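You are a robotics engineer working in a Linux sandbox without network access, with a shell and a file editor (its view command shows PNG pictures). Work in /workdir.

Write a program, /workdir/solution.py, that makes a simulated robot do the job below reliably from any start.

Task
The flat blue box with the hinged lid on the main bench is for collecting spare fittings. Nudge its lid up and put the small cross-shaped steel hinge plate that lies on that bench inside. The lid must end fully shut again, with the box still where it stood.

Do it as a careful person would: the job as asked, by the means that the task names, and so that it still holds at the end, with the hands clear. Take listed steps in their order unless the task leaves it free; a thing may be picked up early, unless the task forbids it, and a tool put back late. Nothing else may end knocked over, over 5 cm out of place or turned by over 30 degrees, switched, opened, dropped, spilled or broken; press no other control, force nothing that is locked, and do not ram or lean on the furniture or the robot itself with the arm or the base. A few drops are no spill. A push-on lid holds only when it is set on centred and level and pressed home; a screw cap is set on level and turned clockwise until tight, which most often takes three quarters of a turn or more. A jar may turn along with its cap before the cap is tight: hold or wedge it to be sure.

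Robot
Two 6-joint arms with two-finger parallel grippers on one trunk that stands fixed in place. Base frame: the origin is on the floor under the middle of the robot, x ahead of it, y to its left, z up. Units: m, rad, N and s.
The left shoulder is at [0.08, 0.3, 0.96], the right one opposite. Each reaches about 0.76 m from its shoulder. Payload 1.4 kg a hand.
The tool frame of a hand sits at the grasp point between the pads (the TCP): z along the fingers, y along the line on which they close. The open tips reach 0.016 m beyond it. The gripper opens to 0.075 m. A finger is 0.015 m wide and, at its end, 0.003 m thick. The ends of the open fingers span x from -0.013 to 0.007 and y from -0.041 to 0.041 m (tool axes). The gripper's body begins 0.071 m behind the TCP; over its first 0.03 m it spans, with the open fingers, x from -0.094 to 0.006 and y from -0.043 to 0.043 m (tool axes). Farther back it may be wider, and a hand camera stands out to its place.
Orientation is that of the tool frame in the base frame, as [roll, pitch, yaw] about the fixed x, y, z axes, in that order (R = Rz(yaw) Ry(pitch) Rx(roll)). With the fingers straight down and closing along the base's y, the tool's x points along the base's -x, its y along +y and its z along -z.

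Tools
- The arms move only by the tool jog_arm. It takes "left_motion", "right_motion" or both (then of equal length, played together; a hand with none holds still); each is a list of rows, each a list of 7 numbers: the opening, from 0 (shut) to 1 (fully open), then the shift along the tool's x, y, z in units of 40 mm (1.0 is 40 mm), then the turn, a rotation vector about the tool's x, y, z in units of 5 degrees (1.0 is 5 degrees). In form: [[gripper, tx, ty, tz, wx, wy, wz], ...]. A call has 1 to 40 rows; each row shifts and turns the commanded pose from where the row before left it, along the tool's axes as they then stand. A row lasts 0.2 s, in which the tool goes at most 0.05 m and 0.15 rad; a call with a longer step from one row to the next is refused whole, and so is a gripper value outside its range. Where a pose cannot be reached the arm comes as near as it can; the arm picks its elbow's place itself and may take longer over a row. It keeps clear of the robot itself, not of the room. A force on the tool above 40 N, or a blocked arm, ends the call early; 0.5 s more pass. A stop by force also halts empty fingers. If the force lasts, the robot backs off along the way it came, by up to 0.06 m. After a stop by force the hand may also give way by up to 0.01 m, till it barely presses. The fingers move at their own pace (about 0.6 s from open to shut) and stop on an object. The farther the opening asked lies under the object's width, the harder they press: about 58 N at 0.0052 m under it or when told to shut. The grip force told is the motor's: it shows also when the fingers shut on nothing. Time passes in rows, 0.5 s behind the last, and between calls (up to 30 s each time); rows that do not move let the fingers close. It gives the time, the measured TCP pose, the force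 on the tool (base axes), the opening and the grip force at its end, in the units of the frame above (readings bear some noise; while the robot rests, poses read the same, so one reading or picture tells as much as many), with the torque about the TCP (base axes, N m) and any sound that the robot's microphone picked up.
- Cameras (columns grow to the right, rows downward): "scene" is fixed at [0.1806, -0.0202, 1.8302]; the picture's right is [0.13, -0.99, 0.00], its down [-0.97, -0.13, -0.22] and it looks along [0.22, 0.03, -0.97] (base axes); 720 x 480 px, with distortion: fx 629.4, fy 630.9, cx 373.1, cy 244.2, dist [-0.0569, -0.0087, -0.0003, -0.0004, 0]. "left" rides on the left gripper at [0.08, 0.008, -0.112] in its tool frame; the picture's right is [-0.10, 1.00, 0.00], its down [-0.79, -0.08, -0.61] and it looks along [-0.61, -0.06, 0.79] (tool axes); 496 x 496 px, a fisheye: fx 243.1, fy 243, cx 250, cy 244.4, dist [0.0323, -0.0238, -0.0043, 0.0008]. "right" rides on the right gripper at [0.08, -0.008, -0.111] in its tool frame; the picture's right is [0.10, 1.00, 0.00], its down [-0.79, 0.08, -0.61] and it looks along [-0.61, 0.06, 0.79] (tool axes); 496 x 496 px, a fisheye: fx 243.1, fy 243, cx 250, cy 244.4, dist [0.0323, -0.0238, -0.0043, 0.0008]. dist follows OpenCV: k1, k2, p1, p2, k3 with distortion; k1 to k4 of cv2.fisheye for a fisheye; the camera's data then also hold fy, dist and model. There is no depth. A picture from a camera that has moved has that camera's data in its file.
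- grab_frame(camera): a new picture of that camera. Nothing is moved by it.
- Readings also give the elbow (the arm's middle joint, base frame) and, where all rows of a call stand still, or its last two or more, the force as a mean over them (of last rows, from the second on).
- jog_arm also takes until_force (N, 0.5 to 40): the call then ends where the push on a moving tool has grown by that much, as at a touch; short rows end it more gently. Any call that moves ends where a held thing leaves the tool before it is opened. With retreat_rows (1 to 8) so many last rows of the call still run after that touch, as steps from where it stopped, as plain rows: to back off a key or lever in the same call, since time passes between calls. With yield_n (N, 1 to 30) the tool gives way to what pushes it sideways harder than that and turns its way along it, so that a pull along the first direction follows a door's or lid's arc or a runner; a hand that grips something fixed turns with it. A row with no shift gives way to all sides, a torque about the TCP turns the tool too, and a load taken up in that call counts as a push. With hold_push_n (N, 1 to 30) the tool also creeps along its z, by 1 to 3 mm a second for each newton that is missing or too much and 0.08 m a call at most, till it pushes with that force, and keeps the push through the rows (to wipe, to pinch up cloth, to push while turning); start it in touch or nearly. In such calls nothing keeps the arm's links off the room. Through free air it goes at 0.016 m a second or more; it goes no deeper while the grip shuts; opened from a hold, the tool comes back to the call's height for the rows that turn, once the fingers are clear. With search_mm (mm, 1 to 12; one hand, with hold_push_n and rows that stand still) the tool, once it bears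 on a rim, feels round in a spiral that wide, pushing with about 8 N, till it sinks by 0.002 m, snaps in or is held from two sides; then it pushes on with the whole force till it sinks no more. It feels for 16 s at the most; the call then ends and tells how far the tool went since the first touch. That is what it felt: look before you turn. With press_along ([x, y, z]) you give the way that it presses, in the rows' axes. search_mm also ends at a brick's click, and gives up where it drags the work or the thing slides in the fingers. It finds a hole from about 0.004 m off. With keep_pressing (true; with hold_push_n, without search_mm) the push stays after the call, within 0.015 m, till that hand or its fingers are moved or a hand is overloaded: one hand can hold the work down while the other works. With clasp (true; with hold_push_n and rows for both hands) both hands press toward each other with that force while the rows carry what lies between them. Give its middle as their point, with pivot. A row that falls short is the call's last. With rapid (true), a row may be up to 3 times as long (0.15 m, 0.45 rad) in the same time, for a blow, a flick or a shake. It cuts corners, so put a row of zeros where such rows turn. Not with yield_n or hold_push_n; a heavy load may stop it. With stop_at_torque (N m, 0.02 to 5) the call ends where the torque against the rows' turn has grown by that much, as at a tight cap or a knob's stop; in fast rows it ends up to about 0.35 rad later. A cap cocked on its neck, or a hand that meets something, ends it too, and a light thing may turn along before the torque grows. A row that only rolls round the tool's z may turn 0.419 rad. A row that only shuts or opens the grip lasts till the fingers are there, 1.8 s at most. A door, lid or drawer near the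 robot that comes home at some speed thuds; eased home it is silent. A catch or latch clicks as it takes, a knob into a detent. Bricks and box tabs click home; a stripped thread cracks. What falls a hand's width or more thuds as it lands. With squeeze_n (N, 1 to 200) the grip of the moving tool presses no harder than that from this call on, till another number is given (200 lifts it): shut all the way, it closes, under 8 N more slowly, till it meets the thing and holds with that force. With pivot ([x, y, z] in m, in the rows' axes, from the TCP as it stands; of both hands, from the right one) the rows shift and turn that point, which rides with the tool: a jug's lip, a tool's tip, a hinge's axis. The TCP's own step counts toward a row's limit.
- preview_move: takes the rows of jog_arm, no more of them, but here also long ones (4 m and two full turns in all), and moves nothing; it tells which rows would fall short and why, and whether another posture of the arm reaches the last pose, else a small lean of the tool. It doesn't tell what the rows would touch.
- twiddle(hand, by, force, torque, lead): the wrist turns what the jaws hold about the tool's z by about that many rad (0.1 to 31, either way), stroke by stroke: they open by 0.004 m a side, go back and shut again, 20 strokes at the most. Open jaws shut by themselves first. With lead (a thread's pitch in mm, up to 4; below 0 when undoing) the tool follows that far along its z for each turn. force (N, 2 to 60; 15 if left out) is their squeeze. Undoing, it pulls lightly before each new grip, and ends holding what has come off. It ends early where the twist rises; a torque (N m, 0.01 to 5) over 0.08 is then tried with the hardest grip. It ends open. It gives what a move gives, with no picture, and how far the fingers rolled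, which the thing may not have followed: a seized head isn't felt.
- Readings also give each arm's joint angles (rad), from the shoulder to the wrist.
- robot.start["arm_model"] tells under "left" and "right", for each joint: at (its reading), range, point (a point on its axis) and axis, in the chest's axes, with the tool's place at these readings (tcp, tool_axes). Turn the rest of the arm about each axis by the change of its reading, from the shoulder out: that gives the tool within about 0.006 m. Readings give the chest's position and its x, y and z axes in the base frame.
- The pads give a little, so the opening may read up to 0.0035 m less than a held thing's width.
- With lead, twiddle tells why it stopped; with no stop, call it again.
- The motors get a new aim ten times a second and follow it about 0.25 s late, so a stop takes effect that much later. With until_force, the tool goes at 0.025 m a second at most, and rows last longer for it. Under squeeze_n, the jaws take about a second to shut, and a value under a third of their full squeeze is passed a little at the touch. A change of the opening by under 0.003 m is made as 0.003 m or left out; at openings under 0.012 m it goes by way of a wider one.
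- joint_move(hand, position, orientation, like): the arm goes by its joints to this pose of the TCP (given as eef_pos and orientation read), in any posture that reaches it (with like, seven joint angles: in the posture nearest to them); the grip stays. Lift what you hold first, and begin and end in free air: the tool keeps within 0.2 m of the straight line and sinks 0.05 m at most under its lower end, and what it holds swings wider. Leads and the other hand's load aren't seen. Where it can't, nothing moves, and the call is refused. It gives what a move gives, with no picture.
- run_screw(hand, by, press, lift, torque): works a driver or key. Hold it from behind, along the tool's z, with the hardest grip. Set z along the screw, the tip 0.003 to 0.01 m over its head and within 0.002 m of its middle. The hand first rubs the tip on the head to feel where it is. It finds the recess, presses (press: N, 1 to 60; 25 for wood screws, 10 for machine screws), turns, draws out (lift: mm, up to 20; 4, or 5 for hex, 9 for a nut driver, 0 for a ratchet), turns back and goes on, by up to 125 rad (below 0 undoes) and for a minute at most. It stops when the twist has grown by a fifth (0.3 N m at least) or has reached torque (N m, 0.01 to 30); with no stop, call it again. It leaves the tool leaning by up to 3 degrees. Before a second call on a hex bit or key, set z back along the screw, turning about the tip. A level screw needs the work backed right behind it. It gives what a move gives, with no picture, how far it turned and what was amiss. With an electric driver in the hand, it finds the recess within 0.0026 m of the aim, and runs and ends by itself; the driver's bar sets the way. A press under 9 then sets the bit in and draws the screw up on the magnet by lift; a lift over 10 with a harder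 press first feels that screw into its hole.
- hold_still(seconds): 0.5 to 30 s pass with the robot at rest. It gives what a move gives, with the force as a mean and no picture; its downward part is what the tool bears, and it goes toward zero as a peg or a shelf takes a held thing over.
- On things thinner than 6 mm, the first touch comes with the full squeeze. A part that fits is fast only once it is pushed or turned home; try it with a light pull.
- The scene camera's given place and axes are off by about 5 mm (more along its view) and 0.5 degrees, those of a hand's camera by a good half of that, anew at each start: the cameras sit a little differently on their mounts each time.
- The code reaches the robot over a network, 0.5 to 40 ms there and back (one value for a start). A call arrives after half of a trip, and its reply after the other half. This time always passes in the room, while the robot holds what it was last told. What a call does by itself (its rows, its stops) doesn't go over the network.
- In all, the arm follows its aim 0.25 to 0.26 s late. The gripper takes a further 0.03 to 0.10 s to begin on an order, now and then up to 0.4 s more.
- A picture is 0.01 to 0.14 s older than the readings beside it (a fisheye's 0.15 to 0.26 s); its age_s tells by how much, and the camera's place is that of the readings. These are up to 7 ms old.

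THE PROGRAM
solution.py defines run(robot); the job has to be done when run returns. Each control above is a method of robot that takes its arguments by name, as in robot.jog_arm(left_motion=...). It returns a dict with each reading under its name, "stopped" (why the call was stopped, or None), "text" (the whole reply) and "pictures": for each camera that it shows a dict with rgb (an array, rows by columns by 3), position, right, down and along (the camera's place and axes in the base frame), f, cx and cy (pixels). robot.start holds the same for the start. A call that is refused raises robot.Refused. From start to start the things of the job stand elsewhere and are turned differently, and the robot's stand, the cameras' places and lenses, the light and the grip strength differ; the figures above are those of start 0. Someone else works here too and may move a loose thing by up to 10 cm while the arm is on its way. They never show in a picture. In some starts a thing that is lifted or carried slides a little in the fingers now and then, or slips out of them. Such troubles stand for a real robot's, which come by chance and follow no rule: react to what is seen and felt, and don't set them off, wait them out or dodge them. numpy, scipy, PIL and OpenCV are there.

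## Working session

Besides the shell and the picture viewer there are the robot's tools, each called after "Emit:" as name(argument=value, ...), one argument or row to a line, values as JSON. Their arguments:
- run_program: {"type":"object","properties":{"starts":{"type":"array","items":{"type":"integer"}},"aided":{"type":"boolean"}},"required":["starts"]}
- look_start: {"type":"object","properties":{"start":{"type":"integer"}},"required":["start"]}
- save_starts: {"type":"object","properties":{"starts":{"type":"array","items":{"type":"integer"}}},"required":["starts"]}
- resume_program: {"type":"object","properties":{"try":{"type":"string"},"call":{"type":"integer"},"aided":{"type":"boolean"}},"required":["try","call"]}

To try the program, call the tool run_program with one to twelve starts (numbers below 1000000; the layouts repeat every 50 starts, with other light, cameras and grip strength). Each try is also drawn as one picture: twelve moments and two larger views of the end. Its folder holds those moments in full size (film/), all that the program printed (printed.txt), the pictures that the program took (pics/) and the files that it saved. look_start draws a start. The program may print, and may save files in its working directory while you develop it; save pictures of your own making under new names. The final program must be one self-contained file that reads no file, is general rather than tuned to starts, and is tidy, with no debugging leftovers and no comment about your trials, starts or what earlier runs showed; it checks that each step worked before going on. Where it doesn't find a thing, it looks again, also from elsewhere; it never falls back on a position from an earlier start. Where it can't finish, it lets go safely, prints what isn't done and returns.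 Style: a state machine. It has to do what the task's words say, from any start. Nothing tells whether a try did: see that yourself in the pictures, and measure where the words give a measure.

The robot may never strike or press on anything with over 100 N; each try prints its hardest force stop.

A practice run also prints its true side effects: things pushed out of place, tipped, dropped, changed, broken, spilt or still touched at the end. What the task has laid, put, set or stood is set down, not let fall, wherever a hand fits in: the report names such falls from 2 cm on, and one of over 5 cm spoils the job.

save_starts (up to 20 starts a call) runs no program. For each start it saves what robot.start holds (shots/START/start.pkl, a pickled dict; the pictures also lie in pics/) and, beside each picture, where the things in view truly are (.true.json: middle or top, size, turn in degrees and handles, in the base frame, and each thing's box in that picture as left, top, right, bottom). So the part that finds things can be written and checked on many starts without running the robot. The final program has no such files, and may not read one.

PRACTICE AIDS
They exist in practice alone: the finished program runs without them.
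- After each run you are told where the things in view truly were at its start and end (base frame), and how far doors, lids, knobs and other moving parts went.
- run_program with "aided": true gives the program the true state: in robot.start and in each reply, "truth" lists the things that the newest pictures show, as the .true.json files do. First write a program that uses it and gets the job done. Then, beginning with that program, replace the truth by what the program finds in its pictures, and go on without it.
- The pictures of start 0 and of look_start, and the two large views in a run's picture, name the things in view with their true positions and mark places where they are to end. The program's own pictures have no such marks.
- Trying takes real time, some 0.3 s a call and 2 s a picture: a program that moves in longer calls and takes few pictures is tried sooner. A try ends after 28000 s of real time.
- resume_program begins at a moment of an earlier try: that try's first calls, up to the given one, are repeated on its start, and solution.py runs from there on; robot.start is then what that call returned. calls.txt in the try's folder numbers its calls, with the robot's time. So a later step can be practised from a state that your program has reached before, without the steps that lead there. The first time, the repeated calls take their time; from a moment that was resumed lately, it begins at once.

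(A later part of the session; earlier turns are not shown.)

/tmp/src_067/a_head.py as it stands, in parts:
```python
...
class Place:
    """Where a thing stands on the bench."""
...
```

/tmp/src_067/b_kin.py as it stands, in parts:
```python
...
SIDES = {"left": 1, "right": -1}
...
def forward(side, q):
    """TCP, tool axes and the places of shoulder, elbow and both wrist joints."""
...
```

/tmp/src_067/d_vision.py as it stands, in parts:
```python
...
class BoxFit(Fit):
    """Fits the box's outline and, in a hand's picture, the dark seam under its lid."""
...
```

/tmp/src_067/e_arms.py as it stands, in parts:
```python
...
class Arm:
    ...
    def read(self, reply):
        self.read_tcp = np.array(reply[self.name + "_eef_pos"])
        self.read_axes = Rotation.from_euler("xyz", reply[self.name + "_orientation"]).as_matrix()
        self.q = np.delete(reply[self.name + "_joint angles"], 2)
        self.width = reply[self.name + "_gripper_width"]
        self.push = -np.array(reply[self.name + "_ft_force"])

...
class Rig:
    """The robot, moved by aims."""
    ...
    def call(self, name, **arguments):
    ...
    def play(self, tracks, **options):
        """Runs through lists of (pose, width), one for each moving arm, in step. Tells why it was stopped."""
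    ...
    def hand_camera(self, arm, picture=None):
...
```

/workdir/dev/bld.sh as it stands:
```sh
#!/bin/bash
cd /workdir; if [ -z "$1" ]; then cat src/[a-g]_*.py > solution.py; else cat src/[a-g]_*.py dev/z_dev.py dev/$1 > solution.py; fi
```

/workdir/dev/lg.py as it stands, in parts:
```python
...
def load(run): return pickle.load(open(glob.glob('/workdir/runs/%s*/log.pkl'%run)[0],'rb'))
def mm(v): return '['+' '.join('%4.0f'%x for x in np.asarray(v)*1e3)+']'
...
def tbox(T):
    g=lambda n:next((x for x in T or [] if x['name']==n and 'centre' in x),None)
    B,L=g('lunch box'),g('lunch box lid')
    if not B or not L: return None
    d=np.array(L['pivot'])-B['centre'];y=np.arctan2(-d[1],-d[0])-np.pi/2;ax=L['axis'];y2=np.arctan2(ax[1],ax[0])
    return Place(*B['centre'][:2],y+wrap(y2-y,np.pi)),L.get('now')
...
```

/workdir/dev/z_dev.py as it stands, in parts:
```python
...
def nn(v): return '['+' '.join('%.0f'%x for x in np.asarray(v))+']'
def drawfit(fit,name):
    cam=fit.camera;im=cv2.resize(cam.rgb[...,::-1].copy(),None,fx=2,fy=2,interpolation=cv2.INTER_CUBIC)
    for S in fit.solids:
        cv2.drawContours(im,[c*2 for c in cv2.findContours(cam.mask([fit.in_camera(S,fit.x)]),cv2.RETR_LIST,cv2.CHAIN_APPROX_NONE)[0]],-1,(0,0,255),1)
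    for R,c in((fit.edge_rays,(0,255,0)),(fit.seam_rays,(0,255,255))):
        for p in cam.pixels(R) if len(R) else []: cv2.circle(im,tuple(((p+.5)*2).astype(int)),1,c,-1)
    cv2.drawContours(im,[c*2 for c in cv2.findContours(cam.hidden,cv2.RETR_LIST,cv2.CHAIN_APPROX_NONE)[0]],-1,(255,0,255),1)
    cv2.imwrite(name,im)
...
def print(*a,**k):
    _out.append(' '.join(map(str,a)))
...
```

```bash
cd /workdir; cat > dev/rf.py <<'E'
"refit hand sightings of a run from its log"
import sys,re;sys.path.insert(0,'/workdir/dev')
from lg import *
exec(open('/workdir/dev/z_dev.py').read().split('def drawfit')[1].split('SPY=None')[0].join(['def drawfit','']))
class FR:
    def __init__(s,L): s.start=L[0][2]
def rig_of(L): return Rig(FR(L))
def cam_at(rig,L,i):
    n,k,o=L[i];arm=rig.left if k['camera']=='left' else rig.right
    j=i
    while 'left_eef_pos' not in L[j][2]: j-=1
    arm.read(L[j][2]);return arm,rig.hand_camera(arm,o['pictures'][arm.name])
def truth_at(L,i):
    for j in range(i,-1,-1):
        t=tbox(L[j][2].get('truth'))
        if t: return t
if __name__=='__main__':
    L=load(sys.argv[1]);rig=rig_of(L);print('mount',[mm(a.mount) for a in rig.arms])
    for i in map(int,sys.argv[2:]):
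        arm,cam=cam_at(rig,L,i);b,lid=truth_at(L,i)
        f=BoxFit(cam,arm.read_tcp,b,np.radians(lid),np.zeros(6),[0.012]*3+[0.07]*3)
        print(i,arm.name,mm(f.x[:3]),np.degrees(f.x[3:]).round(1),f.matches,len(f.edge_rays),len(f.seam_rays),'doubt',mm(f.doubt[:3]*10),arm.q.round(2));drawfit(f,'/tmp/rf%d.png'%i)
E
python dev/rf.py 067_start45 5 47 65 84 107 127 149 169 188 194; python dev/lg.py 067_start45 105 124 left | cut -c1-200
```

```text
105 grab scene
106 jog_ |*[ 556   42   95] t32 F[ -6   3  -1] 26 (486 -4 6.9) -0.0 [ 451  220    4] 
107 grab left
108 grab right
109 jog_ |*[ 563   34   73] t32 F[  5  -2  -3] 3 (488 -5 6.3) -0.0 [ 451  220    4] 
110 jog_ |*[ 571   29   90] t37 F[  4  -3 -10] 1 (488 -5 6.3) -0.0 [ 451  220    4] 
111 jog_ |*[ 565   31   89] t36 F[  4  -4 -16] 1 (488 -5 6.3) -0.0 [ 451  220    4] 
112 jog_ |*[ 552   37   63] t30 F[  2  -4 -12] 1 (488 -5 6.3) -0.0 [ 451  220    4] 
113 jog_ |*[ 561   32   77] t34 F[  2  -4 -18] 1 (489 -7 6.3) -0.0 [ 451  220    4] 
114 jog_ |*[ 555   34   68] t31 F[ -3  -2 -15] 1 (489 -7 6.3) -0.0 [ 451  220    4] 
115 jog_ |*[ 551   36   57] t30 F[  2  -4 -23] 5 (489 -7 6.3) -0.0 [ 451  220    4] 
116 jog_ |*[ 553   35   62] t32 F[  5  -4 -21] 3 (492 -10 7.5) -0.0 [ 451  220    4] 
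117 jog_ |*[ 563   35   72] t43 F[  5  -3   2] 4 (505 -19 18.6) -0.0 [ 451  220    4] STOP
118 jog_ |*[ 531   50   46] t26 F[  1  -5 -23] 9 (505 -19 19.3) -0.0 [ 451  220    4] 
119 jog_ |*[ 552   40   84] t36 F[  3  -6 -12] 3 (505 -19 19.3) -0.0 [ 451  220    4] 
120 jog_ |*[ 515   49   69] t28 F[  6  -4  -2] 3 (482 -18 23.5) -0.0 [ 451  220    4] 
121 jog_ |*[ 516   51   69] t28 F[ -8   4  -8] 1 (482 -17 23.5) -0.0 [ 451  220    4] 
122 jog_ |*[ 514   58   70] t27 F[ -8   5  -6] 1 (481 -13 26.1) -0.0 [ 451  220    4] 
123 jog_ |*[ 514   58   70] t27 F[  6  -1   1] 1 (481 -13 26.1) -0.0 [ 451  220    4] Traceback (most recent call last):
  File "/workdir/dev/rf.py", line 18, in <module>
    L=load(sys.argv[1]);rig=rig_of(L);print('mount',[mm(a.mount) for a in rig.arms])
                                                     ~~^^^^^^^^^
  File "/workdir/dev/lg.py", line 5, in mm
    def mm(v): return '['+' '.join('%4.0f'%x for x in np.asarray(v)*1e3)+']'
                                                      ~~~~~~~~~~~~~^~~~
TypeError: unsupported operand type(s) for *: 'NoneType' and 'float'
```

```bash
cd /workdir; sed -i "s/print('mount',\[mm(a.mount) for a in rig.arms\])/print('mount',[a.mount for a in rig.arms])/" dev/rf.py; python dev/rf.py 067_start45 5 47 65 84 107 127 149 169 188 194; sed -n '/^def find_mount/,/^class Fit/p' src/d_vision.py
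```

```text
mount [None, array([-0.004, -0.   ,  0.006])]
5 left [  -9    3    7] [-0.6 -4.7 -1.3] 101 83 18 doubt [  91   33   68] [ 0.28  0.16  1.24  0.9   1.55 -0.01]
47 left [ -12    0    7] [-2.4 -3.4 -1.4] 138 125 19 doubt [   8   12   10] [0.9  0.93 0.47 1.09 1.61 0.13]
65 left [  -7   -2   22] [-4.  -5.  -1.5] 138 130 10 doubt [  12   15   12] [0.86 0.98 0.33 1.29 1.63 0.09]
84 left [  -9   -1    9] [-2.3 -3.4 -1.6] 125 114 13 doubt [   9   13   11] [0.87 0.73 0.83 1.05 1.63 0.11]
107 left [  -5   -2   35] [-1.8 -8.9 -1.4] 160 157 3 doubt [  23    8   14] [ 0.45  0.98  0.37  1.26  1.4  -0.3 ]
127 left [  -1   -2   29] [-2.2 -7.7 -2.2] 141 137 7 doubt [  20    5   11] [ 0.38  0.98  0.43  1.4   1.57 -0.01]
149 left [  -4    5    7] [-1.8 -4.4 -2. ] 240 224 16 doubt [   9    3    7] [ 0.48  0.91  0.54  1.36  1.39 -0.27]
169 left [  -2    2   10] [-1.2 -5.  -1.2] 115 107 9 doubt [  10    6   11] [ 0.39  0.56  1.    1.25  1.22 -0.69]
188 left [ -15    1   16] [ 0.1 -5.9 -1.7] 113 106 10 doubt [  21    7   22] [-0.06  0.23  2.11  0.38  0.82  1.7 ]
194 left [ -18    0   20] [-0.2 -5.8 -1.9] 173 170 6 doubt [   8    4    9] [0.06 0.38 2.01 0.22 0.84 1.88]
def find_mount(camera, tcp, axes, width):
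    """How far (tool axes) a hand's camera sits off its given place, by the fingertips in its picture; or None."""
    tips = np.array([[0.0035, s * (width / 2 + 0.0015), 0.0178] for s in (1, -1)])
    backs = tips + [[-0.001, s * 0.003, -0.012] for s in (1, -1)]

    def pixels(points):
        return camera.pixels(camera.local(points @ axes.T + tcp))

    found = [find_fingertip(camera, tip, unit(tip - back)) for tip, back in zip(pixels(tips), pixels(backs))]
    if any(pixel is None for pixel in found):
        return None
    errors, slope = linearise(lambda d: np.r_[(pixels(tips - d) - found).ravel() / 0.6, d / 0.003], np.zeros(3))
    return -np.linalg.lstsq(slope, errors, rcond=None)[0]
```

```bash
cd /workdir; python -c "
import cv2,numpy as np
a=[cv2.resize(cv2.imread('/tmp/rf%d.png'%i),(700,700),interpolation=cv2.INTER_AREA) for i in (107,149)]
cv2.imwrite('/tmp/v.png',np.hstack(a))"; python - <<'E'
import sys;sys.path.insert(0,'/workdir/dev')
from lg import *
L=load('067_start45')
for i in list(range(106,124))+[126,148,64,46]:
    n,k,o=L[i]
    if n!='jog_arm': continue
    print(i,np.array(o['left_joint angles']).round(2),o['left_ft_force'],o['left_wrist_torque'],'R',np.array(o['right_eef_pos']).round(3),o['right_ft_force'])
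E
```

```text
106 [ 0.45  0.98  0.    0.37  1.26  1.4  -0.3 ] [5.8, -2.9, 1.4] [0.07, 0.08, 0.04] R [ 0.386 -0.046  1.03 ] [-0.4, -0.8, 0.4]
109 [ 0.44  1.02  0.    0.39  1.21  1.34 -0.29] [-5.1, 2.3, 3.4] [0.04, -0.04, -0.01] R [ 0.4   -0.03   1.008] [0.5, -0.2, 1.6]
110 [ 0.43  0.94  0.    0.52  1.09  1.32 -0.28] [-4.0, 2.9, 10.2] [0.06, -0.04, 0.03] R [ 0.401 -0.03   0.986] [2.1, 2.0, 2.9]
111 [ 0.43  0.94  0.    0.51  1.12  1.32 -0.28] [-3.7, 4.4, 15.5] [-0.11, -0.17, -0.04] R [ 0.401 -0.03   0.986] [2.7, 1.5, 1.9]
112 [ 0.43  1.02  0.    0.43  1.23  1.33 -0.27] [-2.3, 4.1, 12.0] [-0.07, -0.18, 0.01] R [ 0.401 -0.03   0.986] [1.1, 0.4, 1.3]
113 [ 0.44  0.95  0.    0.52  1.13  1.33 -0.27] [-2.4, 4.3, 17.7] [-0.05, -0.14, 0.0] R [ 0.401 -0.03   0.986] [0.4, 0.6, 1.3]
114 [ 0.44  1.    0.    0.46  1.19  1.33 -0.28] [3.3, 2.4, 14.8] [-0.1, -0.15, 0.01] R [ 0.401 -0.03   0.986] [0.2, 0.4, 1.2]
115 [ 0.44  0.98  0.    0.52  1.17  1.33 -0.28] [-2.4, 4.0, 22.6] [-0.19, -0.5, 0.01] R [ 0.398 -0.031  0.979] [1.0, 0.8, 13.7]
116 [ 0.42  0.95  0.    0.58  1.13  1.29 -0.28] [-5.3, 3.9, 21.2] [-0.17, -0.46, 0.06] R [ 0.404 -0.042  0.979] [-6.7, 1.0, 8.1]
117 [ 0.4   0.68  0.    1.11  0.65  1.25 -0.32] [-4.6, 2.6, -2.4] [-0.09, -0.02, -0.04] R [ 0.428 -0.064  0.983] [-0.1, 0.9, 0.9]
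118 [ 0.42  0.99  0.    0.53  1.26  1.3  -0.28] [-1.2, 5.2, 23.1] [-0.26, -0.52, -0.1] R [ 0.429 -0.066  0.978] [-3.0, -2.0, 12.4]
119 [ 0.42  0.76  0.    0.86  0.94  1.3  -0.28] [-2.7, 6.1, 11.8] [-0.15, -0.21, -0.03] R [ 0.43  -0.066  0.98 ] [-0.5, 0.3, 6.0]
120 [ 0.43  0.81  0.    0.78  1.14  1.3  -0.28] [-6.5, 4.0, 2.0] [-0.01, -0.24, 0.07] R [ 0.425 -0.074  0.995] [-1.2, 0.3, -3.7]
121 [ 0.43  0.8   0.    0.78  1.14  1.3  -0.29] [8.3, -4.0, 7.6] [0.0, -0.16, 0.06] R [ 0.424 -0.073  1.014] [1.3, 1.2, -1.2]
122 [ 0.42  0.81  0.    0.78  1.17  1.31 -0.29] [8.5, -5.0, 6.2] [-0.07, -0.1, -0.02] R [ 0.424 -0.073  1.014] [1.2, 1.5, -1.2]
123 [ 0.42  0.8   0.    0.78  1.17  1.31 -0.29] [-6.1, 1.1, -1.2] [-0.05, -0.13, 0.07] R [ 0.424 -0.073  1.014] [1.3, 1.2, -1.3]
126 [ 0.38  0.98  0.    0.43  1.4   1.57 -0.01] [8.4, -3.6, 1.7] [0.02, 0.07, 0.01] R [ 0.434 -0.052  1.023] [-7.4, -4.6, -4.1]
148 [ 0.48  0.91  0.    0.54  1.36  1.39 -0.27] [-5.6, 3.8, -2.0] [0.03, 0.05, -0.07] R [ 0.392 -0.096  1.025] [-3.0, -1.7, -1.0]
64 [0.86 0.98 0.   0.33 1.29 1.63 0.09] [2.7, -3.6, 0.3] [0.05, 0.01, 0.08] R [ 0.562 -0.192  1.023] [-2.4, 0.1, -1.0]
46 [0.9  0.93 0.   0.47 1.09 1.61 0.13] [-3.5, 3.5, -0.3] [0.01, 0.01, -0.06] R [ 0.564 -0.247  1.005] [-6.2, 0.5, -1.8]
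```

View /tmp/v.png

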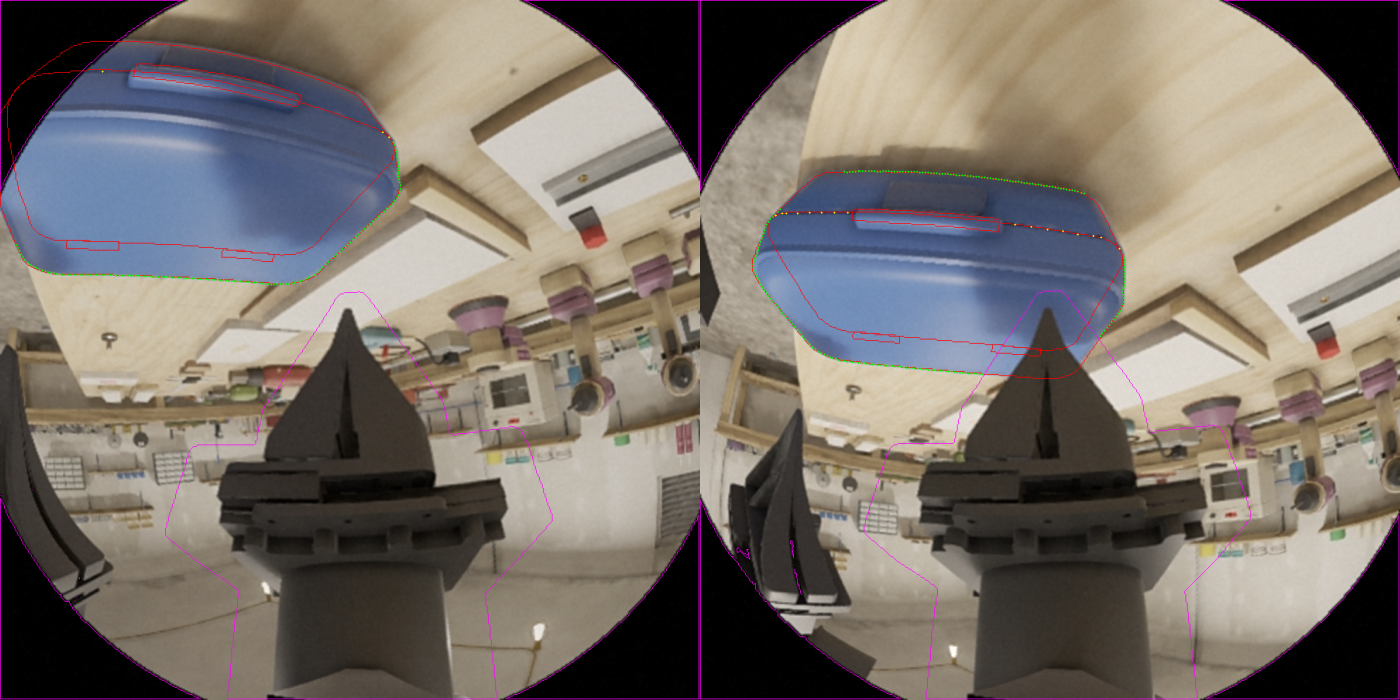

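```bash
cd /workdir; python - <<'E'
import sys;sys.path.insert(0,'/workdir/dev')
from lg import *
L=load('067_start45')
print(L[107][2].keys(), L[107][2]['text'][:300]); print({k:v for k,v in L[107][2]['pictures']['left'].items() if k!='rgb'})
for run in ('067_start45','067_start30','067_start2','067_start49'):
  L=load(run);out=[]
  for i,(n,k,o) in enumerate(L):
    if n=='grab_frame' and k['camera']!='scene':
        h=k['camera'];j=i-1
        while L[j][0]=='grab_frame': j-=1
        p=L[j][2];R=Rotation.from_euler('xyz',p[h+'_orientation']).as_matrix()
        c=R.T@(np.array(o['pictures'][h]['position'])-p[h+'_eef_pos'])-[0.08,0.008*SIDES[h],-0.112]
        out.append('%d%s:%.1f'%(i,h[0],np.linalg.norm(c)*1e3))
  print(run,o and L[5][2]['pictures'].get('left',{}).get('age_s'),' '.join(out))
E
```

```text
dict_keys(['stopped', 'text', 'taken', 'truth', 'pictures']) taken
{'position': array([0.466, 0.143, 1.041]), 'right': array([0.764, 0.643, 0.056]), 'down': array([ 0.187, -0.304,  0.934]), 'along': array([ 0.618, -0.703, -0.352]), 'f': 243.1, 'cx': 250.0, 'cy': 244.4, 'fy': 243.0, 'dist': array([ 0.032, -0.024, -0.004,  0.001]), 'model': 'fisheye', 'age_s': 0.18}
067_start45 0.19 5l:0.8 7l:0.6 14l:0.2 47l:0.4 48r:0.8 65l:0.6 66r:0.8 84l:0.7 85r:1.0 107l:0.7 108r:1.1 127l:1.0 128r:1.0 149l:0.5 150r:0.6 169l:0.6 170r:0.8 188l:0.4 189r:0.7 194l:0.6 195r:0.8 217r:1.1 219l:0.4 220r:0.6 223l:0.6 224r:0.7 264l:0.5 267l:0.5 280l:0.7 299l:0.6 302l:0.5 304l:0.6 306l:0.3 308l:0.6 324l:0.4 325r:0.6 328l:0.8 329r:0.7 362l:0.6 363r:1.0 383l:0.6 384r:0.9 402r:0.8 406l:0.7 407r:1.0 427l:1.0 428r:0.5 447l:0.7 448r:1.0 471l:0.8 472r:0.7
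067_start30 0.233 5l:0.7 7l:0.5 11l:0.5 26l:0.8 59r:1.0 77l:0.7 78r:1.1 99l:0.9 100r:0.7 120l:0.5 121r:0.6 124l:0.3 125r:0.8 149r:0.9 151l:0.6 152r:0.9 155l:0.6 156r:0.7 200l:0.5 202l:0.7 221l:0.5 224l:0.7 227l:0.8 229l:0.4 242l:0.4 243r:0.7 246l:0.5 247r:0.9 251l:0.6 252r:0.6 256l:0.5 257r:0.7 261l:0.5 262r:0.7 266l:0.8 267r:0.9 271l:0.7 272r:0.6 275l:0.4 276r:0.8 280l:0.9 281r:1.0 284l:0.5 285r:0.9
067_start2 0.206 5l:0.3 6r:0.8 25l:0.9 29l:0.4 64l:0.8 65r:0.6 87l:0.6 88r:0.5 109l:0.5 110r:0.5 127l:1.0 128r:0.9 151l:0.7 152r:0.8 169l:1.0 170r:0.8 174l:0.9 175r:0.7 207r:0.4 211l:0.9 212r:0.6 215l:0.4 216r:0.5 241r:0.4 245l:0.5 246r:0.6 249l:0.7 250r:0.5 276r:0.5 280l:0.8 281r:0.5 284l:0.6 285r:0.5 315r:0.7 319l:0.6 320r:1.0 323l:0.8 324r:0.6 354r:0.4 358l:0.5 359r:0.8 362l:0.7 363r:0.4 391r:0.3 396l:0.9 397r:0.7 418l:0.8 419r:0.7 435l:0.5 436r:0.7 454l:0.6 455r:0.5 470l:0.7 471r:0.7
067_start49 0.17 5l:0.6 7l:0.7 10l:0.9 39l:0.7 40r:0.9 53l:0.4 54r:0.7 73l:0.7 74r:0.6 93l:0.7 94r:0.7 110l:0.7 111r:0.9 116l:0.8 117r:0.8 143r:0.8 145l:0.7 146r:1.1 149l:0.3 150r:1.0 189l:0.6 192l:0.5 212l:0.6 214l:0.8 217l:0.5 224l:0.6 240l:0.7 242l:0.5 244l:0.7 246l:0.4 248l:1.0 250l:0.7 266l:0.7 267r:0.3 270l:0.5 271r:1.0 301l:0.5 302r:0.9 315r:0.7 319l:0.6 320r:0.9 341l:0.4 342r:0.7 362l:0.7 363r:1.1 384l:0.6 385r:1.0 404l:0.6 405r:0.8 426l:0.8 427r:0.9 445l:0.6 446r:1.1 465l:0.4 466r:0.7 483l:0.8 484r:0.6 505l:0.7 506r:0.8 527l:0.6 528r:0.9 550l:0.5 551r:0.7 569l:0.8 570r:1.0 591l:0.9 592r:0.9
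```

```bash
cd /workdir; sed -n 106,109p runs/067_start45/calls.txt | cut -c1-100; cat > dev/x4.py <<'E'
DRAW=False
def main(robot):
    rig=Rig(robot);arm=rig.left;arm.mount=np.zeros(3);b=Place(0.486,-0.004,np.radians(6.9))
    def look(tag):
        f=BoxFit(rig.hand_camera(arm),arm.read_tcp,b,0.0,np.zeros(6),[0.012]*3+[0.07]*3)
        builtins.print(tag,mm(f.x[:3]),np.degrees(f.x[3:]).round(1),f.matches,arm.q.round(2),nn(arm.push),mm(arm.read_tcp))
    look('now');rig.call('hold_still',seconds=1.0);look('1s')
    q0=arm.q.copy()
    for dq in ([0,-.1,.2,-.1,0,0],[0,-.2,.4,-.2,0,0],[0,-.1,.2,-.1,0,0],[0,-.03,.06,-.03,0,0],[0,-.2,.4,-.1,0,0],[0,-.2,.4,-.3,0,0]):
        rig.play({arm:[(forward(1,q0+dq)[:2],0.0)]*2});look('mv');rig.call('hold_still',seconds=1.0);look('  1s')
E
dev/bld.sh x4.py
```

```text
106 150.0 s jog_arm
107 150.0 s grab_frame
108 150.2 s grab_frame
109 151.4 s jog_arm
```

Emit:
resume_program(
  try="067_start45",
  call=106,
  aided=true,
)

```text
start 45: the program ran to its end; ended at 168 s after 29 calls; force stops 0; side effects: lunch box was pushed out of place; picture: runs/070_start45/film.png
truly, at the start (base frame, m): hinge plate middle [0.474, -0.08, 0.884], turned -53.0 degrees; lunch box top [0.508, -0.207, 0.884], turned -175.0 degrees; round knob middle [0.453, -0.45, 0.892], turned 90.0 degrees; lunch box middle [0.508, -0.207, 0.901], turned -175.0 degrees; lunch box lid middle [0.508, -0.204, 0.947], turned to -0.0 degrees (shut 0.0, open 105.0); freshly glued block middle [0.41, 0.59, 0.905], turned -88.0 degrees; freshly glued block middle [0.47, 0.59, 0.905], turned -90.0 degrees; dark pine sample middle [0.575, 0.54, 0.89], turned -87.0 degrees; pale pine sample middle [0.65, 0.53, 0.89], turned -90.0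 degrees; filled trim board middle [0.7, -0.45, 0.889], turned -88.0 degrees; middle runner screw middle [0.74, 0.25, 0.91], slid to 0.0 (shut 0.0, open 0.014); left runner screw middle [0.74, 0.36, 0.91], slid to 0.0 (shut 0.0, open 0.014)
truly, at the end (base frame, m): hinge plate middle [0.451, 0.22, 0.884], turned -11.0 degrees; lunch box lid middle [0.475, 0.004, 0.947], turned to -0.0 degrees (shut 0.0, open 105.0); lunch box middle [0.475, 0.001, 0.902], turned -169.0 degrees; right runner screw middle [0.74, 0.14, 0.896], slid to 0.014 (shut 0.0, open 0.014); marked drawer front middle [0.74, -0.13, 0.901], turned -90.0 degrees; middle runner screw middle [0.74, 0.25, 0.91], slid to 0.0 (shut 0.0, open 0.014); round knob middle [0.453, -0.45, 0.892], turned 90.0 degrees; cordless drill chuck middle [0.968, 0.03, 1.087], turned to 0.0 degrees (shut 0.0, open 360.0)
truly, parts that move: lunch box lid turns from 0 (shut) to 105 (open) degrees: -0 at the start, -0 to -0 on the way, -0 at the end; middle runner screw slides from 0 (shut) to 14 (open) mm: 0 at the start, 0 to 0 on the way, 0 at the end; left runner screw slides from 0 (shut) to 14 (open) mm: 0 at the start, 0 to 0 on the way, 0 at the end; right runner screw slides from 0 (shut) to 14 (open) mm: 14 at the start, 14 to 14 on the way, 14 at the end; glue gun trigger slides from 0 (shut) to 9 (open) mm: -0 at the start, -0 to -0 on the way, -0 at the end; glue gun switch turns from -25 (shut) to 25 (open) degrees: -25 at the start, -25 to -25 on the way, -25 at the end; cordless drill chuck turns from 0 (shut) to 360 (open) degrees: 0 at the start, 0 to 0 on the way, 0 at the end; cordless screwdriver chuck turns from 0 (shut) to 360 (open) degrees: -0 at the start, -0 to -0 on the way, -0 at the end
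now [-7 -2 35] [-1.5 -9.  -0.9] 159 [ 0.45  0.98  0.37  1.26  1.4  -0.3 ] [-5 2 -2] [550 48 989]
1s [-14 4 5] [-0.4 -4.2 -2.8] 162 [ 0.45  0.98  0.38  1.26  1.4  -0.3 ] [-6 4 -2] [549 48 986]
mv [-25 9 -20] [ 1.7 -0.5 -2.3] 233 [ 0.45  0.86  0.6   1.12  1.4  -0.3 ] [7 -4 5] [547 48 992]
  1s [-9 2 7] [-0.3 -4.1 -2.7] 166 [ 0.45  0.86  0.6   1.14  1.4  -0.3 ] [12 -5 6] [544 50 992]
mv [-12 2 -1] [ 0.6 -2.7 -2.3] 235 [ 0.45  0.78  0.8   1.04  1.4  -0.3 ] [7 -4 5] [534 55 974]
  1s [-6 1 10] [-0.5 -4.2 -3. ] 168 [ 0.45  0.78  0.8   1.04  1.4  -0.3 ] [6 -2 4] [535 55 976]
mv [-4 -1 25] [-1.2 -6.6 -1.7] 171 [ 0.45  0.89  0.56  1.17  1.4  -0.3 ] [-12 5 -4] [544 50 987]
  1s [-7 1 9] [-0.5 -4.2 -2.8] 160 [ 0.45  0.89  0.57  1.16  1.4  -0.3 ] [-6 3 -4] [543 50 985]
mv [-4 -1 32] [-1.7 -7.9 -1.7] 171 [ 0.45  0.98  0.4   1.26  1.4  -0.3 ] [-7 3 -3] [545 49 978]
  1s [-12 3 5] [-0.4 -4.  -2.9] 158 [ 0.45  0.99  0.41  1.25  1.4  -0.3 ] [-9 4 -2] [547 48 975]
mv [-14 4 -29] [ 2.   0.8 -6.1] 268 [ 0.44  0.73  0.8   1.06  1.4  -0.3 ] [9 -3 0] [530 58 1002]
  1s [5 -5 -1] [ 0.1 -2.5 -6.3] 245 [ 0.44  0.76  0.81  1.14  1.4  -0.3 ] [12 -6 5] [512 66 976]
mv [0 -8 15] [ 1.  -5.3 -3.6] 168 [ 0.44  0.77  0.78  0.97  1.39 -0.3 ] [5 -2 2] [552 46 993]
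  1s [-0 -8 15] [ 1.1 -5.3 -3.5] 164 [ 0.44  0.77  0.78  0.97  1.39 -0.3 ] [6 -2 2] [552 46 993]
end #29 t168 true (475 1 11.0) lid -0.0 tilt 0 plate [0.451, 0.22, 0.8
```

```bash
cd /workdir; cat dev/ed.py; sed -n 1,150p src/d_vision.py
```

```text
def sub(f,a,b,cnt=1):
    s=open(f).read();assert s.count(a)>=1,(f,a);open(f,'w').write(s.replace(a,b,cnt))
def cut(f,a,b,new):
    s=open(f).read();i=s.index(a);j=s.index(b,i) if b else len(s);open(f,'w').write(s[:i]+new+s[j:])
A,B,C,V,E,F,G=['/workdir/src/'+n+'.py' for n in 'a_head b_kin c_box d_vision e_arms f_plan g_job'.split()]
# ---------------------------------------------------------------- pictures

def sample(image, points):
    return map_coordinates(image, [points[..., 1], points[..., 0]], order=1, mode="nearest")


def grow(mask, pixels):
    return cv2.dilate(mask, cv2.getStructuringElement(cv2.MORPH_ELLIPSE, (2 * pixels + 1,) * 2))


def blueness(rgb):
    """Low on wood, middling on steel and white, high on the box; shade changes it little."""
    smooth = cv2.GaussianBlur(rgb.astype(np.float32), (0, 0), 0.8)
    return np.log((smooth[..., 2] + 6) / (smooth[..., 0] + 6))


def contour_points(solid):
    """The points of a convex solid (camera axes) that make its outline, and the way to its middle."""
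    middle = unit(solid.mean(0))
    across = unit(np.cross(middle, [0.3, 0.9, 0.1]))
    flat = np.c_[solid @ across, solid @ np.cross(middle, across)] / np.maximum(solid @ middle, 1e-3)[:, None]
    return solid[cv2.convexHull((flat * 1000).astype(np.float32), returnPoints=False)[:, 0]], middle


def angle_outside(solid, rays):
    points, middle = contour_points(solid)
    normals = unit(np.cross(points, np.roll(points, -1, 0)))
    return (rays @ (normals * -np.sign(normals @ middle)[:, None]).T).max(1)


class Camera:
    def __init__(self, picture):
        self.rgb = picture["rgb"]
        self.position = np.array(picture["position"], float)
        left, _, right = np.linalg.svd(np.c_[picture["right"], picture["down"], picture["along"]])
        self.axes = left @ right
        self.focal = np.array([picture["f"], picture.get("fy", picture["f"])])
        self.middle = np.array([picture["cx"], picture["cy"]])
        self.distortion = np.array(picture["dist"], float)
        self.fisheye = picture["model"] == "fisheye"
        self.hidden = np.zeros(self.rgb.shape[:2], np.uint8)      # pixels that are left out

    def stretch(self, radius):
        k = self.distortion if self.fisheye else self.distortion[[0, 1, 4]]
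        return np.polyval(np.r_[k[::-1], 1], np.minimum(radius, 1.45) ** 2)

    def rays(self, pixels):
        flat = (np.reshape(pixels, (-1, 2)) - self.middle) / self.focal
        seen = np.linalg.norm(flat, axis=1) + 1e-12
        radius = seen
        for _ in range(12):
            radius = seen / self.stretch(radius)
        angle = radius if self.fisheye else np.arctan(radius)
        return np.c_[flat * (np.sin(angle) / seen)[:, None], np.cos(angle)]

    def pixels(self, points):
        """Pixels of points that are given in the camera's axes."""
        points = np.reshape(points, (-1, 3))
        off_axis = np.linalg.norm(points[:, :2], axis=1) + 1e-12
        angle = np.minimum(np.arctan2(off_axis, points[:, 2]), 1.45)
        radius = angle if self.fisheye else np.tan(angle)
        return points[:, :2] * (radius * self.stretch(radius) / off_axis)[:, None] * self.focal + self.middle

    def local(self, points):
        return (points - self.position) @ self.axes

    def mask(self, solids):
        """The pixels that convex solids (camera axes) cover."""
        mask = np.zeros_like(self.hidden)
        for solid in solids:
            points = contour_points(solid)[0]
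            edge = self.pixels(np.linspace(points, np.roll(points, -1, 0), 6, endpoint=False, axis=1))
            cv2.fillPoly(mask, [edge.round().astype(np.int32)], 1)
        return mask

    def without(self, box, lid_angle):
        """The same picture with the box hidden."""
        camera = copy(self)
        camera.hidden = self.hidden | grow(self.mask([self.local(box.world(s)) for s in box_solids(lid_angle)]), 3)
        return camera

    def hide_balls(self, centres, radii):
        points = self.local(centres)
        for pixel, radius in zip(self.pixels(points), (radii + 0.015) * self.focal[0] / points[:, 2]):
            cv2.circle(self.hidden, (int(pixel[0]), int(pixel[1])), int(radius), 1, -1)


class PlanView:
    """A picture redrawn as a map of a level plane; rows run along x, columns along y."""

    def __init__(self, camera, height, low, high, step):
        self.eye, self.low, self.step = camera.position, np.array(low, float), step
        x, y = np.meshgrid(*[np.arange(a, b, step) for a, b in zip(low, high)], indexing="ij")
        self.points = np.dstack([x, y, np.full(x.shape, height)])
        self.map = camera.pixels(camera.local(self.points)).reshape(*x.shape, 2).astype(np.float32)
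        self.rgb = cv2.remap(camera.rgb, self.map, None, cv2.INTER_LINEAR, borderMode=cv2.BORDER_REPLICATE)
        self.seen = self.carry(1 - camera.hidden) > 0

    def carry(self, image):
        return cv2.remap(image, self.map, None, cv2.INTER_NEAREST)

    def position(self, row, column):
        return self.low + self.step * np.array([row, column])


def blue_outline(camera, near):
    """Edge points of the blue thing that lies in the mask, and the pixels that it covers."""
    rgb = camera.rgb.astype(np.float32)
    blue, light = blueness(rgb), rgb.mean(2)
    lit = light > 22
    inside = blue[lit & (near > 0) & (camera.hidden == 0)]
    points, covered = [np.zeros((0, 2))], np.zeros_like(near)
    others = blue[(light > 60) & (near == 0) & (blue < np.percentile(inside, 85) - 0.15)] if len(inside) > 200 else []
    if len(others) < 200:
        return points[0], covered
    neutral = np.percentile(others, 90)
    own = np.median(inside[inside > neutral + 0.1]) if (inside > neutral + 0.1).sum() > 100 else neutral + 0.3
    level = max(neutral + 0.4 * (own - neutral), own - 0.35)
    count, labels = cv2.connectedComponents(
        cv2.morphologyEx(((blue > level) & lit).astype(np.uint8), cv2.MORPH_OPEN, np.ones((3, 3))))
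    votes = np.bincount(labels[(blue > own - 0.05) & (near > 0)], minlength=count)
    votes[0] = 0
    contrast = cv2.GaussianBlur(rgb[..., 2] - rgb[..., 0], (0, 0), 0.6)
    offsets = np.arange(-4, 4.01, 0.25)
    for label in np.nonzero(votes > max(60, 0.04 * votes.max()))[0]:
        part = (labels == label).astype(np.uint8)
        covered |= part
        contour = max(cv2.findContours(part, cv2.RETR_EXTERNAL, cv2.CHAIN_APPROX_NONE)[0], key=len)[:, 0]
        contour = gaussian_filter1d(contour.astype(float), 2.5, axis=0, mode="wrap")
        normal = unit(np.roll(contour, -1, 0) - np.roll(contour, 1, 0))[:, ::-1] * [-1, 1]
        across = contour[:, None] + normal[:, None] * offsets[:, None]
        profile = sample(contrast, across)
        fall = np.clip(-np.diff(profile), 0, None) ** 2
        edge = contour + normal * (fall @ (offsets[:-1] + 0.125) / (fall.sum(1) + 1e-9))[:, None]
        sound = ((profile[:, 0] - profile[:, -1] > 15) & (sample(light, across[:, -1]) > 25)
                 & (edge > 4).all(1) & (edge < np.array(light.shape[::-1]) - 5).all(1)
                 & (sample(camera.hidden, edge) == 0))
        if camera.fisheye:
            sound &= np.linalg.norm(edge - camera.middle, axis=1) < 250
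        points.append(edge[sound])
    return np.vstack(points)[::2], covered


class Fit:
    """Lays the shape of a thing over a picture, by shifting the camera and turning it about a pivot."""

    def __init__(self, camera, pivot, thing, guess, spread):
        self.camera, self.pivot, self.thing = camera, pivot, thing
        self.guess, self.spread = np.array(guess, float), np.array(spread, float)
        self.x = self.guess.copy()
```

```bash
cd /workdir; cat dev/f1.py; cat dev/dry3.py
```

```text
import sys,json,time;sys.path.insert(0,'/workdir/dev')
from lg import *
class Ar:
    def __init__(s,n): s.name=n;s.side=SIDES[n]
arms=[Ar('left'),Ar('right')]
LAY=json.load(open('/workdir/dev/lay.json'))
def next_slide(box,spot,goal):
    turning=box.turn_to(goal)
    if abs(turning)<.3: return goal
    if box.distance(spot)>.03: return replace(spot,yaw=box.yaw)
    return replace(spot,yaw=box.yaw+turning/np.ceil(abs(turning)/1.15))
_pb=plan_bearing
SC={}
def plan_bearing(*a,**k):
    r=_pb(*a,**k);SC[id(r[1])]=r[0];return r
import lg;lg.plan_bearing=plan_bearing
if __name__=='__main__':
  for n in (range(int(sys.argv[1][1:]),50,2) if sys.argv[1][0]=='p' else map(int,sys.argv[1:])):
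    l=LAY[n];home=box=Place(*l['box']);spot=Place(max(l['edge']+.062,.48),0,np.pi/2);o=[];t=time.time()
    for goal in(spot,home):
        for k in range(8):
            if box.distance(goal)<.003 and abs(box.turn_to(goal))<.01: break
            try: end,b=plan_slide(arms,box,next_slide(box,spot,goal))
            except Trouble: o.append('FAIL');break
            sp=[s for s,_ in b.values()];tl=[np.degrees(np.arccos(-a[2,2])) for _,a in b.values()]
            o.append('%.0f/%.0f:s%.2f d%.0f t%.0f'%(box.distance(end)*1e3,np.degrees(box.turn_to(end)),SC.get(id(b),0),np.linalg.norm(sp[0]-sp[-1])*1e3,max(tl)));box=end
        o.append('|')
    print(n,*o,'cpu%.0f'%(time.time()-t),flush=True)
"""kinematic dry run with a perfect world: python dev/dry3.py LAYOUT..."""
import sys,pickle,json,os,time,glob
exec(''.join(open(f).read() for f in sorted(glob.glob('/workdir/src/[a-g]_*.py'))))
LAY=json.load(open('/workdir/dev/lay.json'))
class Fake:
    class Refused(Exception): pass
    def __init__(s,n):
        s.start=pickle.load(open(f'/workdir/shots/{n}/start.pkl','rb'));l=LAY[n];s.box=Place(*l['box']);s.plate=Place(*l['plate']);s.edge=l['edge'];s.lid=0.;s.inside=False
        s.o=dict(s.start);s.P={h:(np.array(s.o[h+'_eef_pos']),Rotation.from_euler('xyz',s.o[h+'_orientation']).as_matrix()) for h in SIDES};s.k=0;s.worst=9;s.gap=9;s.room=9;s.where=''
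    def jog_arm(s,**k):
        s.k+=1;o=dict(s.o);n=max(len(k.get(h+'_motion',[])) for h in SIDES);assert n<=40
        for i in range(n):
            for h,sd in SIDES.items():
                rows=k.get(h+'_motion')
                if not rows: continue
                assert len(rows)==n;r=rows[i];p,R=s.P[h]
                assert np.linalg.norm(r[1:4])*.04<=.0501 and np.linalg.norm(r[4:])*np.radians(5)<=.1501 and 0<=r[0]<=1,r
                s.P[h]=(p+R@np.array(r[1:4])*.04,R@turn(np.array(r[4:])*np.radians(5)));o[h+'_gripper_width']=max(r[0]*.075,.03 if s.job.trail and s.job.carry.grasp.arm.name==h else 0)
            if s.free:
                Q={h:inverse(sd,*s.P[h])[0] for h,sd in SIDES.items()}
                s.gap=min(s.gap,clearance(*[arm_balls(sd,Q[h],o[h+'_gripper_width']) for h,sd in SIDES.items()]))
                g=min(s.job.room.gap_at(sd,Q[h],hand_points(round(o[h+'_gripper_width'],3))) for h,sd in SIDES.items())
                if g<s.room: s.room,s.where=g,s.state
        for arm in s.job.rig.arms:
            h=arm.name;q=arm.joints(arm.aim);p,R,_=forward(arm.side,q)
            o[h+'_eef_pos']=list(p);o[h+'_orientation']=list(Rotation.from_matrix(R).as_euler('xyz'));o[h+'_joint angles']=list(np.insert(q,2,0))
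        o['time_s']+=.5+.2*n;o['stopped']=None;o['text']='I heard a click';s.o=o;return o
    def hold_still(s,**k): return s.o
    def joint_move(s,**k): return s.o
    def grab_frame(s,camera): return {'pictures':s.start['pictures'],'text':'','stopped':None}
class FF:
    def __init__(s): s.lid_angle=F.lid if F.lid>.1 else 0.;s.b=F.box
    def place(s): return s.b
    def tab_votes(s): return 20
    def gap_height(s): return .001 if F.lid==0 else .006
find_box=lambda *a,**k:FF();find_bench_edge=lambda *a:F.edge;find_plate=lambda *a:(F.plate,0 if F.inside else .9);plate_in_box=lambda *a:float(F.inside)
def sight(j,arm): arm.error=arm.error+1e-9;return FF()
Job.sight=sight;Job.sight_plate=lambda *a:None;Rig.scene_camera=lambda r:CAM;Rig.hand_camera=lambda *a:CAM
def wrapf(name,before=None,aft=None):
    old=getattr(Job,name)
    def new(j,*a,**k):
        before and before(j);r=old(j,*a,**k);aft and aft(j,*a);return r
    setattr(Job,name,new)
wrapf('travel',lambda j:setattr(F,'free',True),lambda j,*a:setattr(F,'free',False))
wrapf('slide',None,lambda j,*a:setattr(F,'box',j.box))
for n,v in(('unlatch',AJAR),('raise_lid',WIDE_OPEN),('lower_lid',AJAR)): wrapf(n,None,lambda j,v=v:setattr(F,'lid',v))
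wrapf('press_lid',lambda j:setattr(F,'lid',0.))
def sd(j,aim): F.plate=Place(*aim.tip[:2],F.plate.yaw+.3);F.inside=j.room.ground_gap(aim.tip)<0
wrapf('set_down',None,sd)
for n in (range(int(sys.argv[1][1:]),50,2) if sys.argv[1][0]=='p' else map(int,sys.argv[1:])):
    F=Fake(n);CAM=Camera(F.start['pictures']['scene']);F.free=False;j=F.job=Job(F);st='start';t=time.time();S=[]
    while st:
        F.state=st;st=j.step(st)
        if st and st[:3]!='see': S.append(dict(move_box_aside='A',bring_box='b',return_box='r',pick_plate='P',put_plate='p',unlatch='U',raise_lid='R',lower_lid='L',press_lid='S').get(st,st))
    print(n,''.join(S),j.left_undone(),'calls',F.k,'t %.0f armgap %.3f room %.3f %s cpu %.1f'%(F.o['time_s'],F.gap,F.room,F.where,time.time()-t),flush=True)
```

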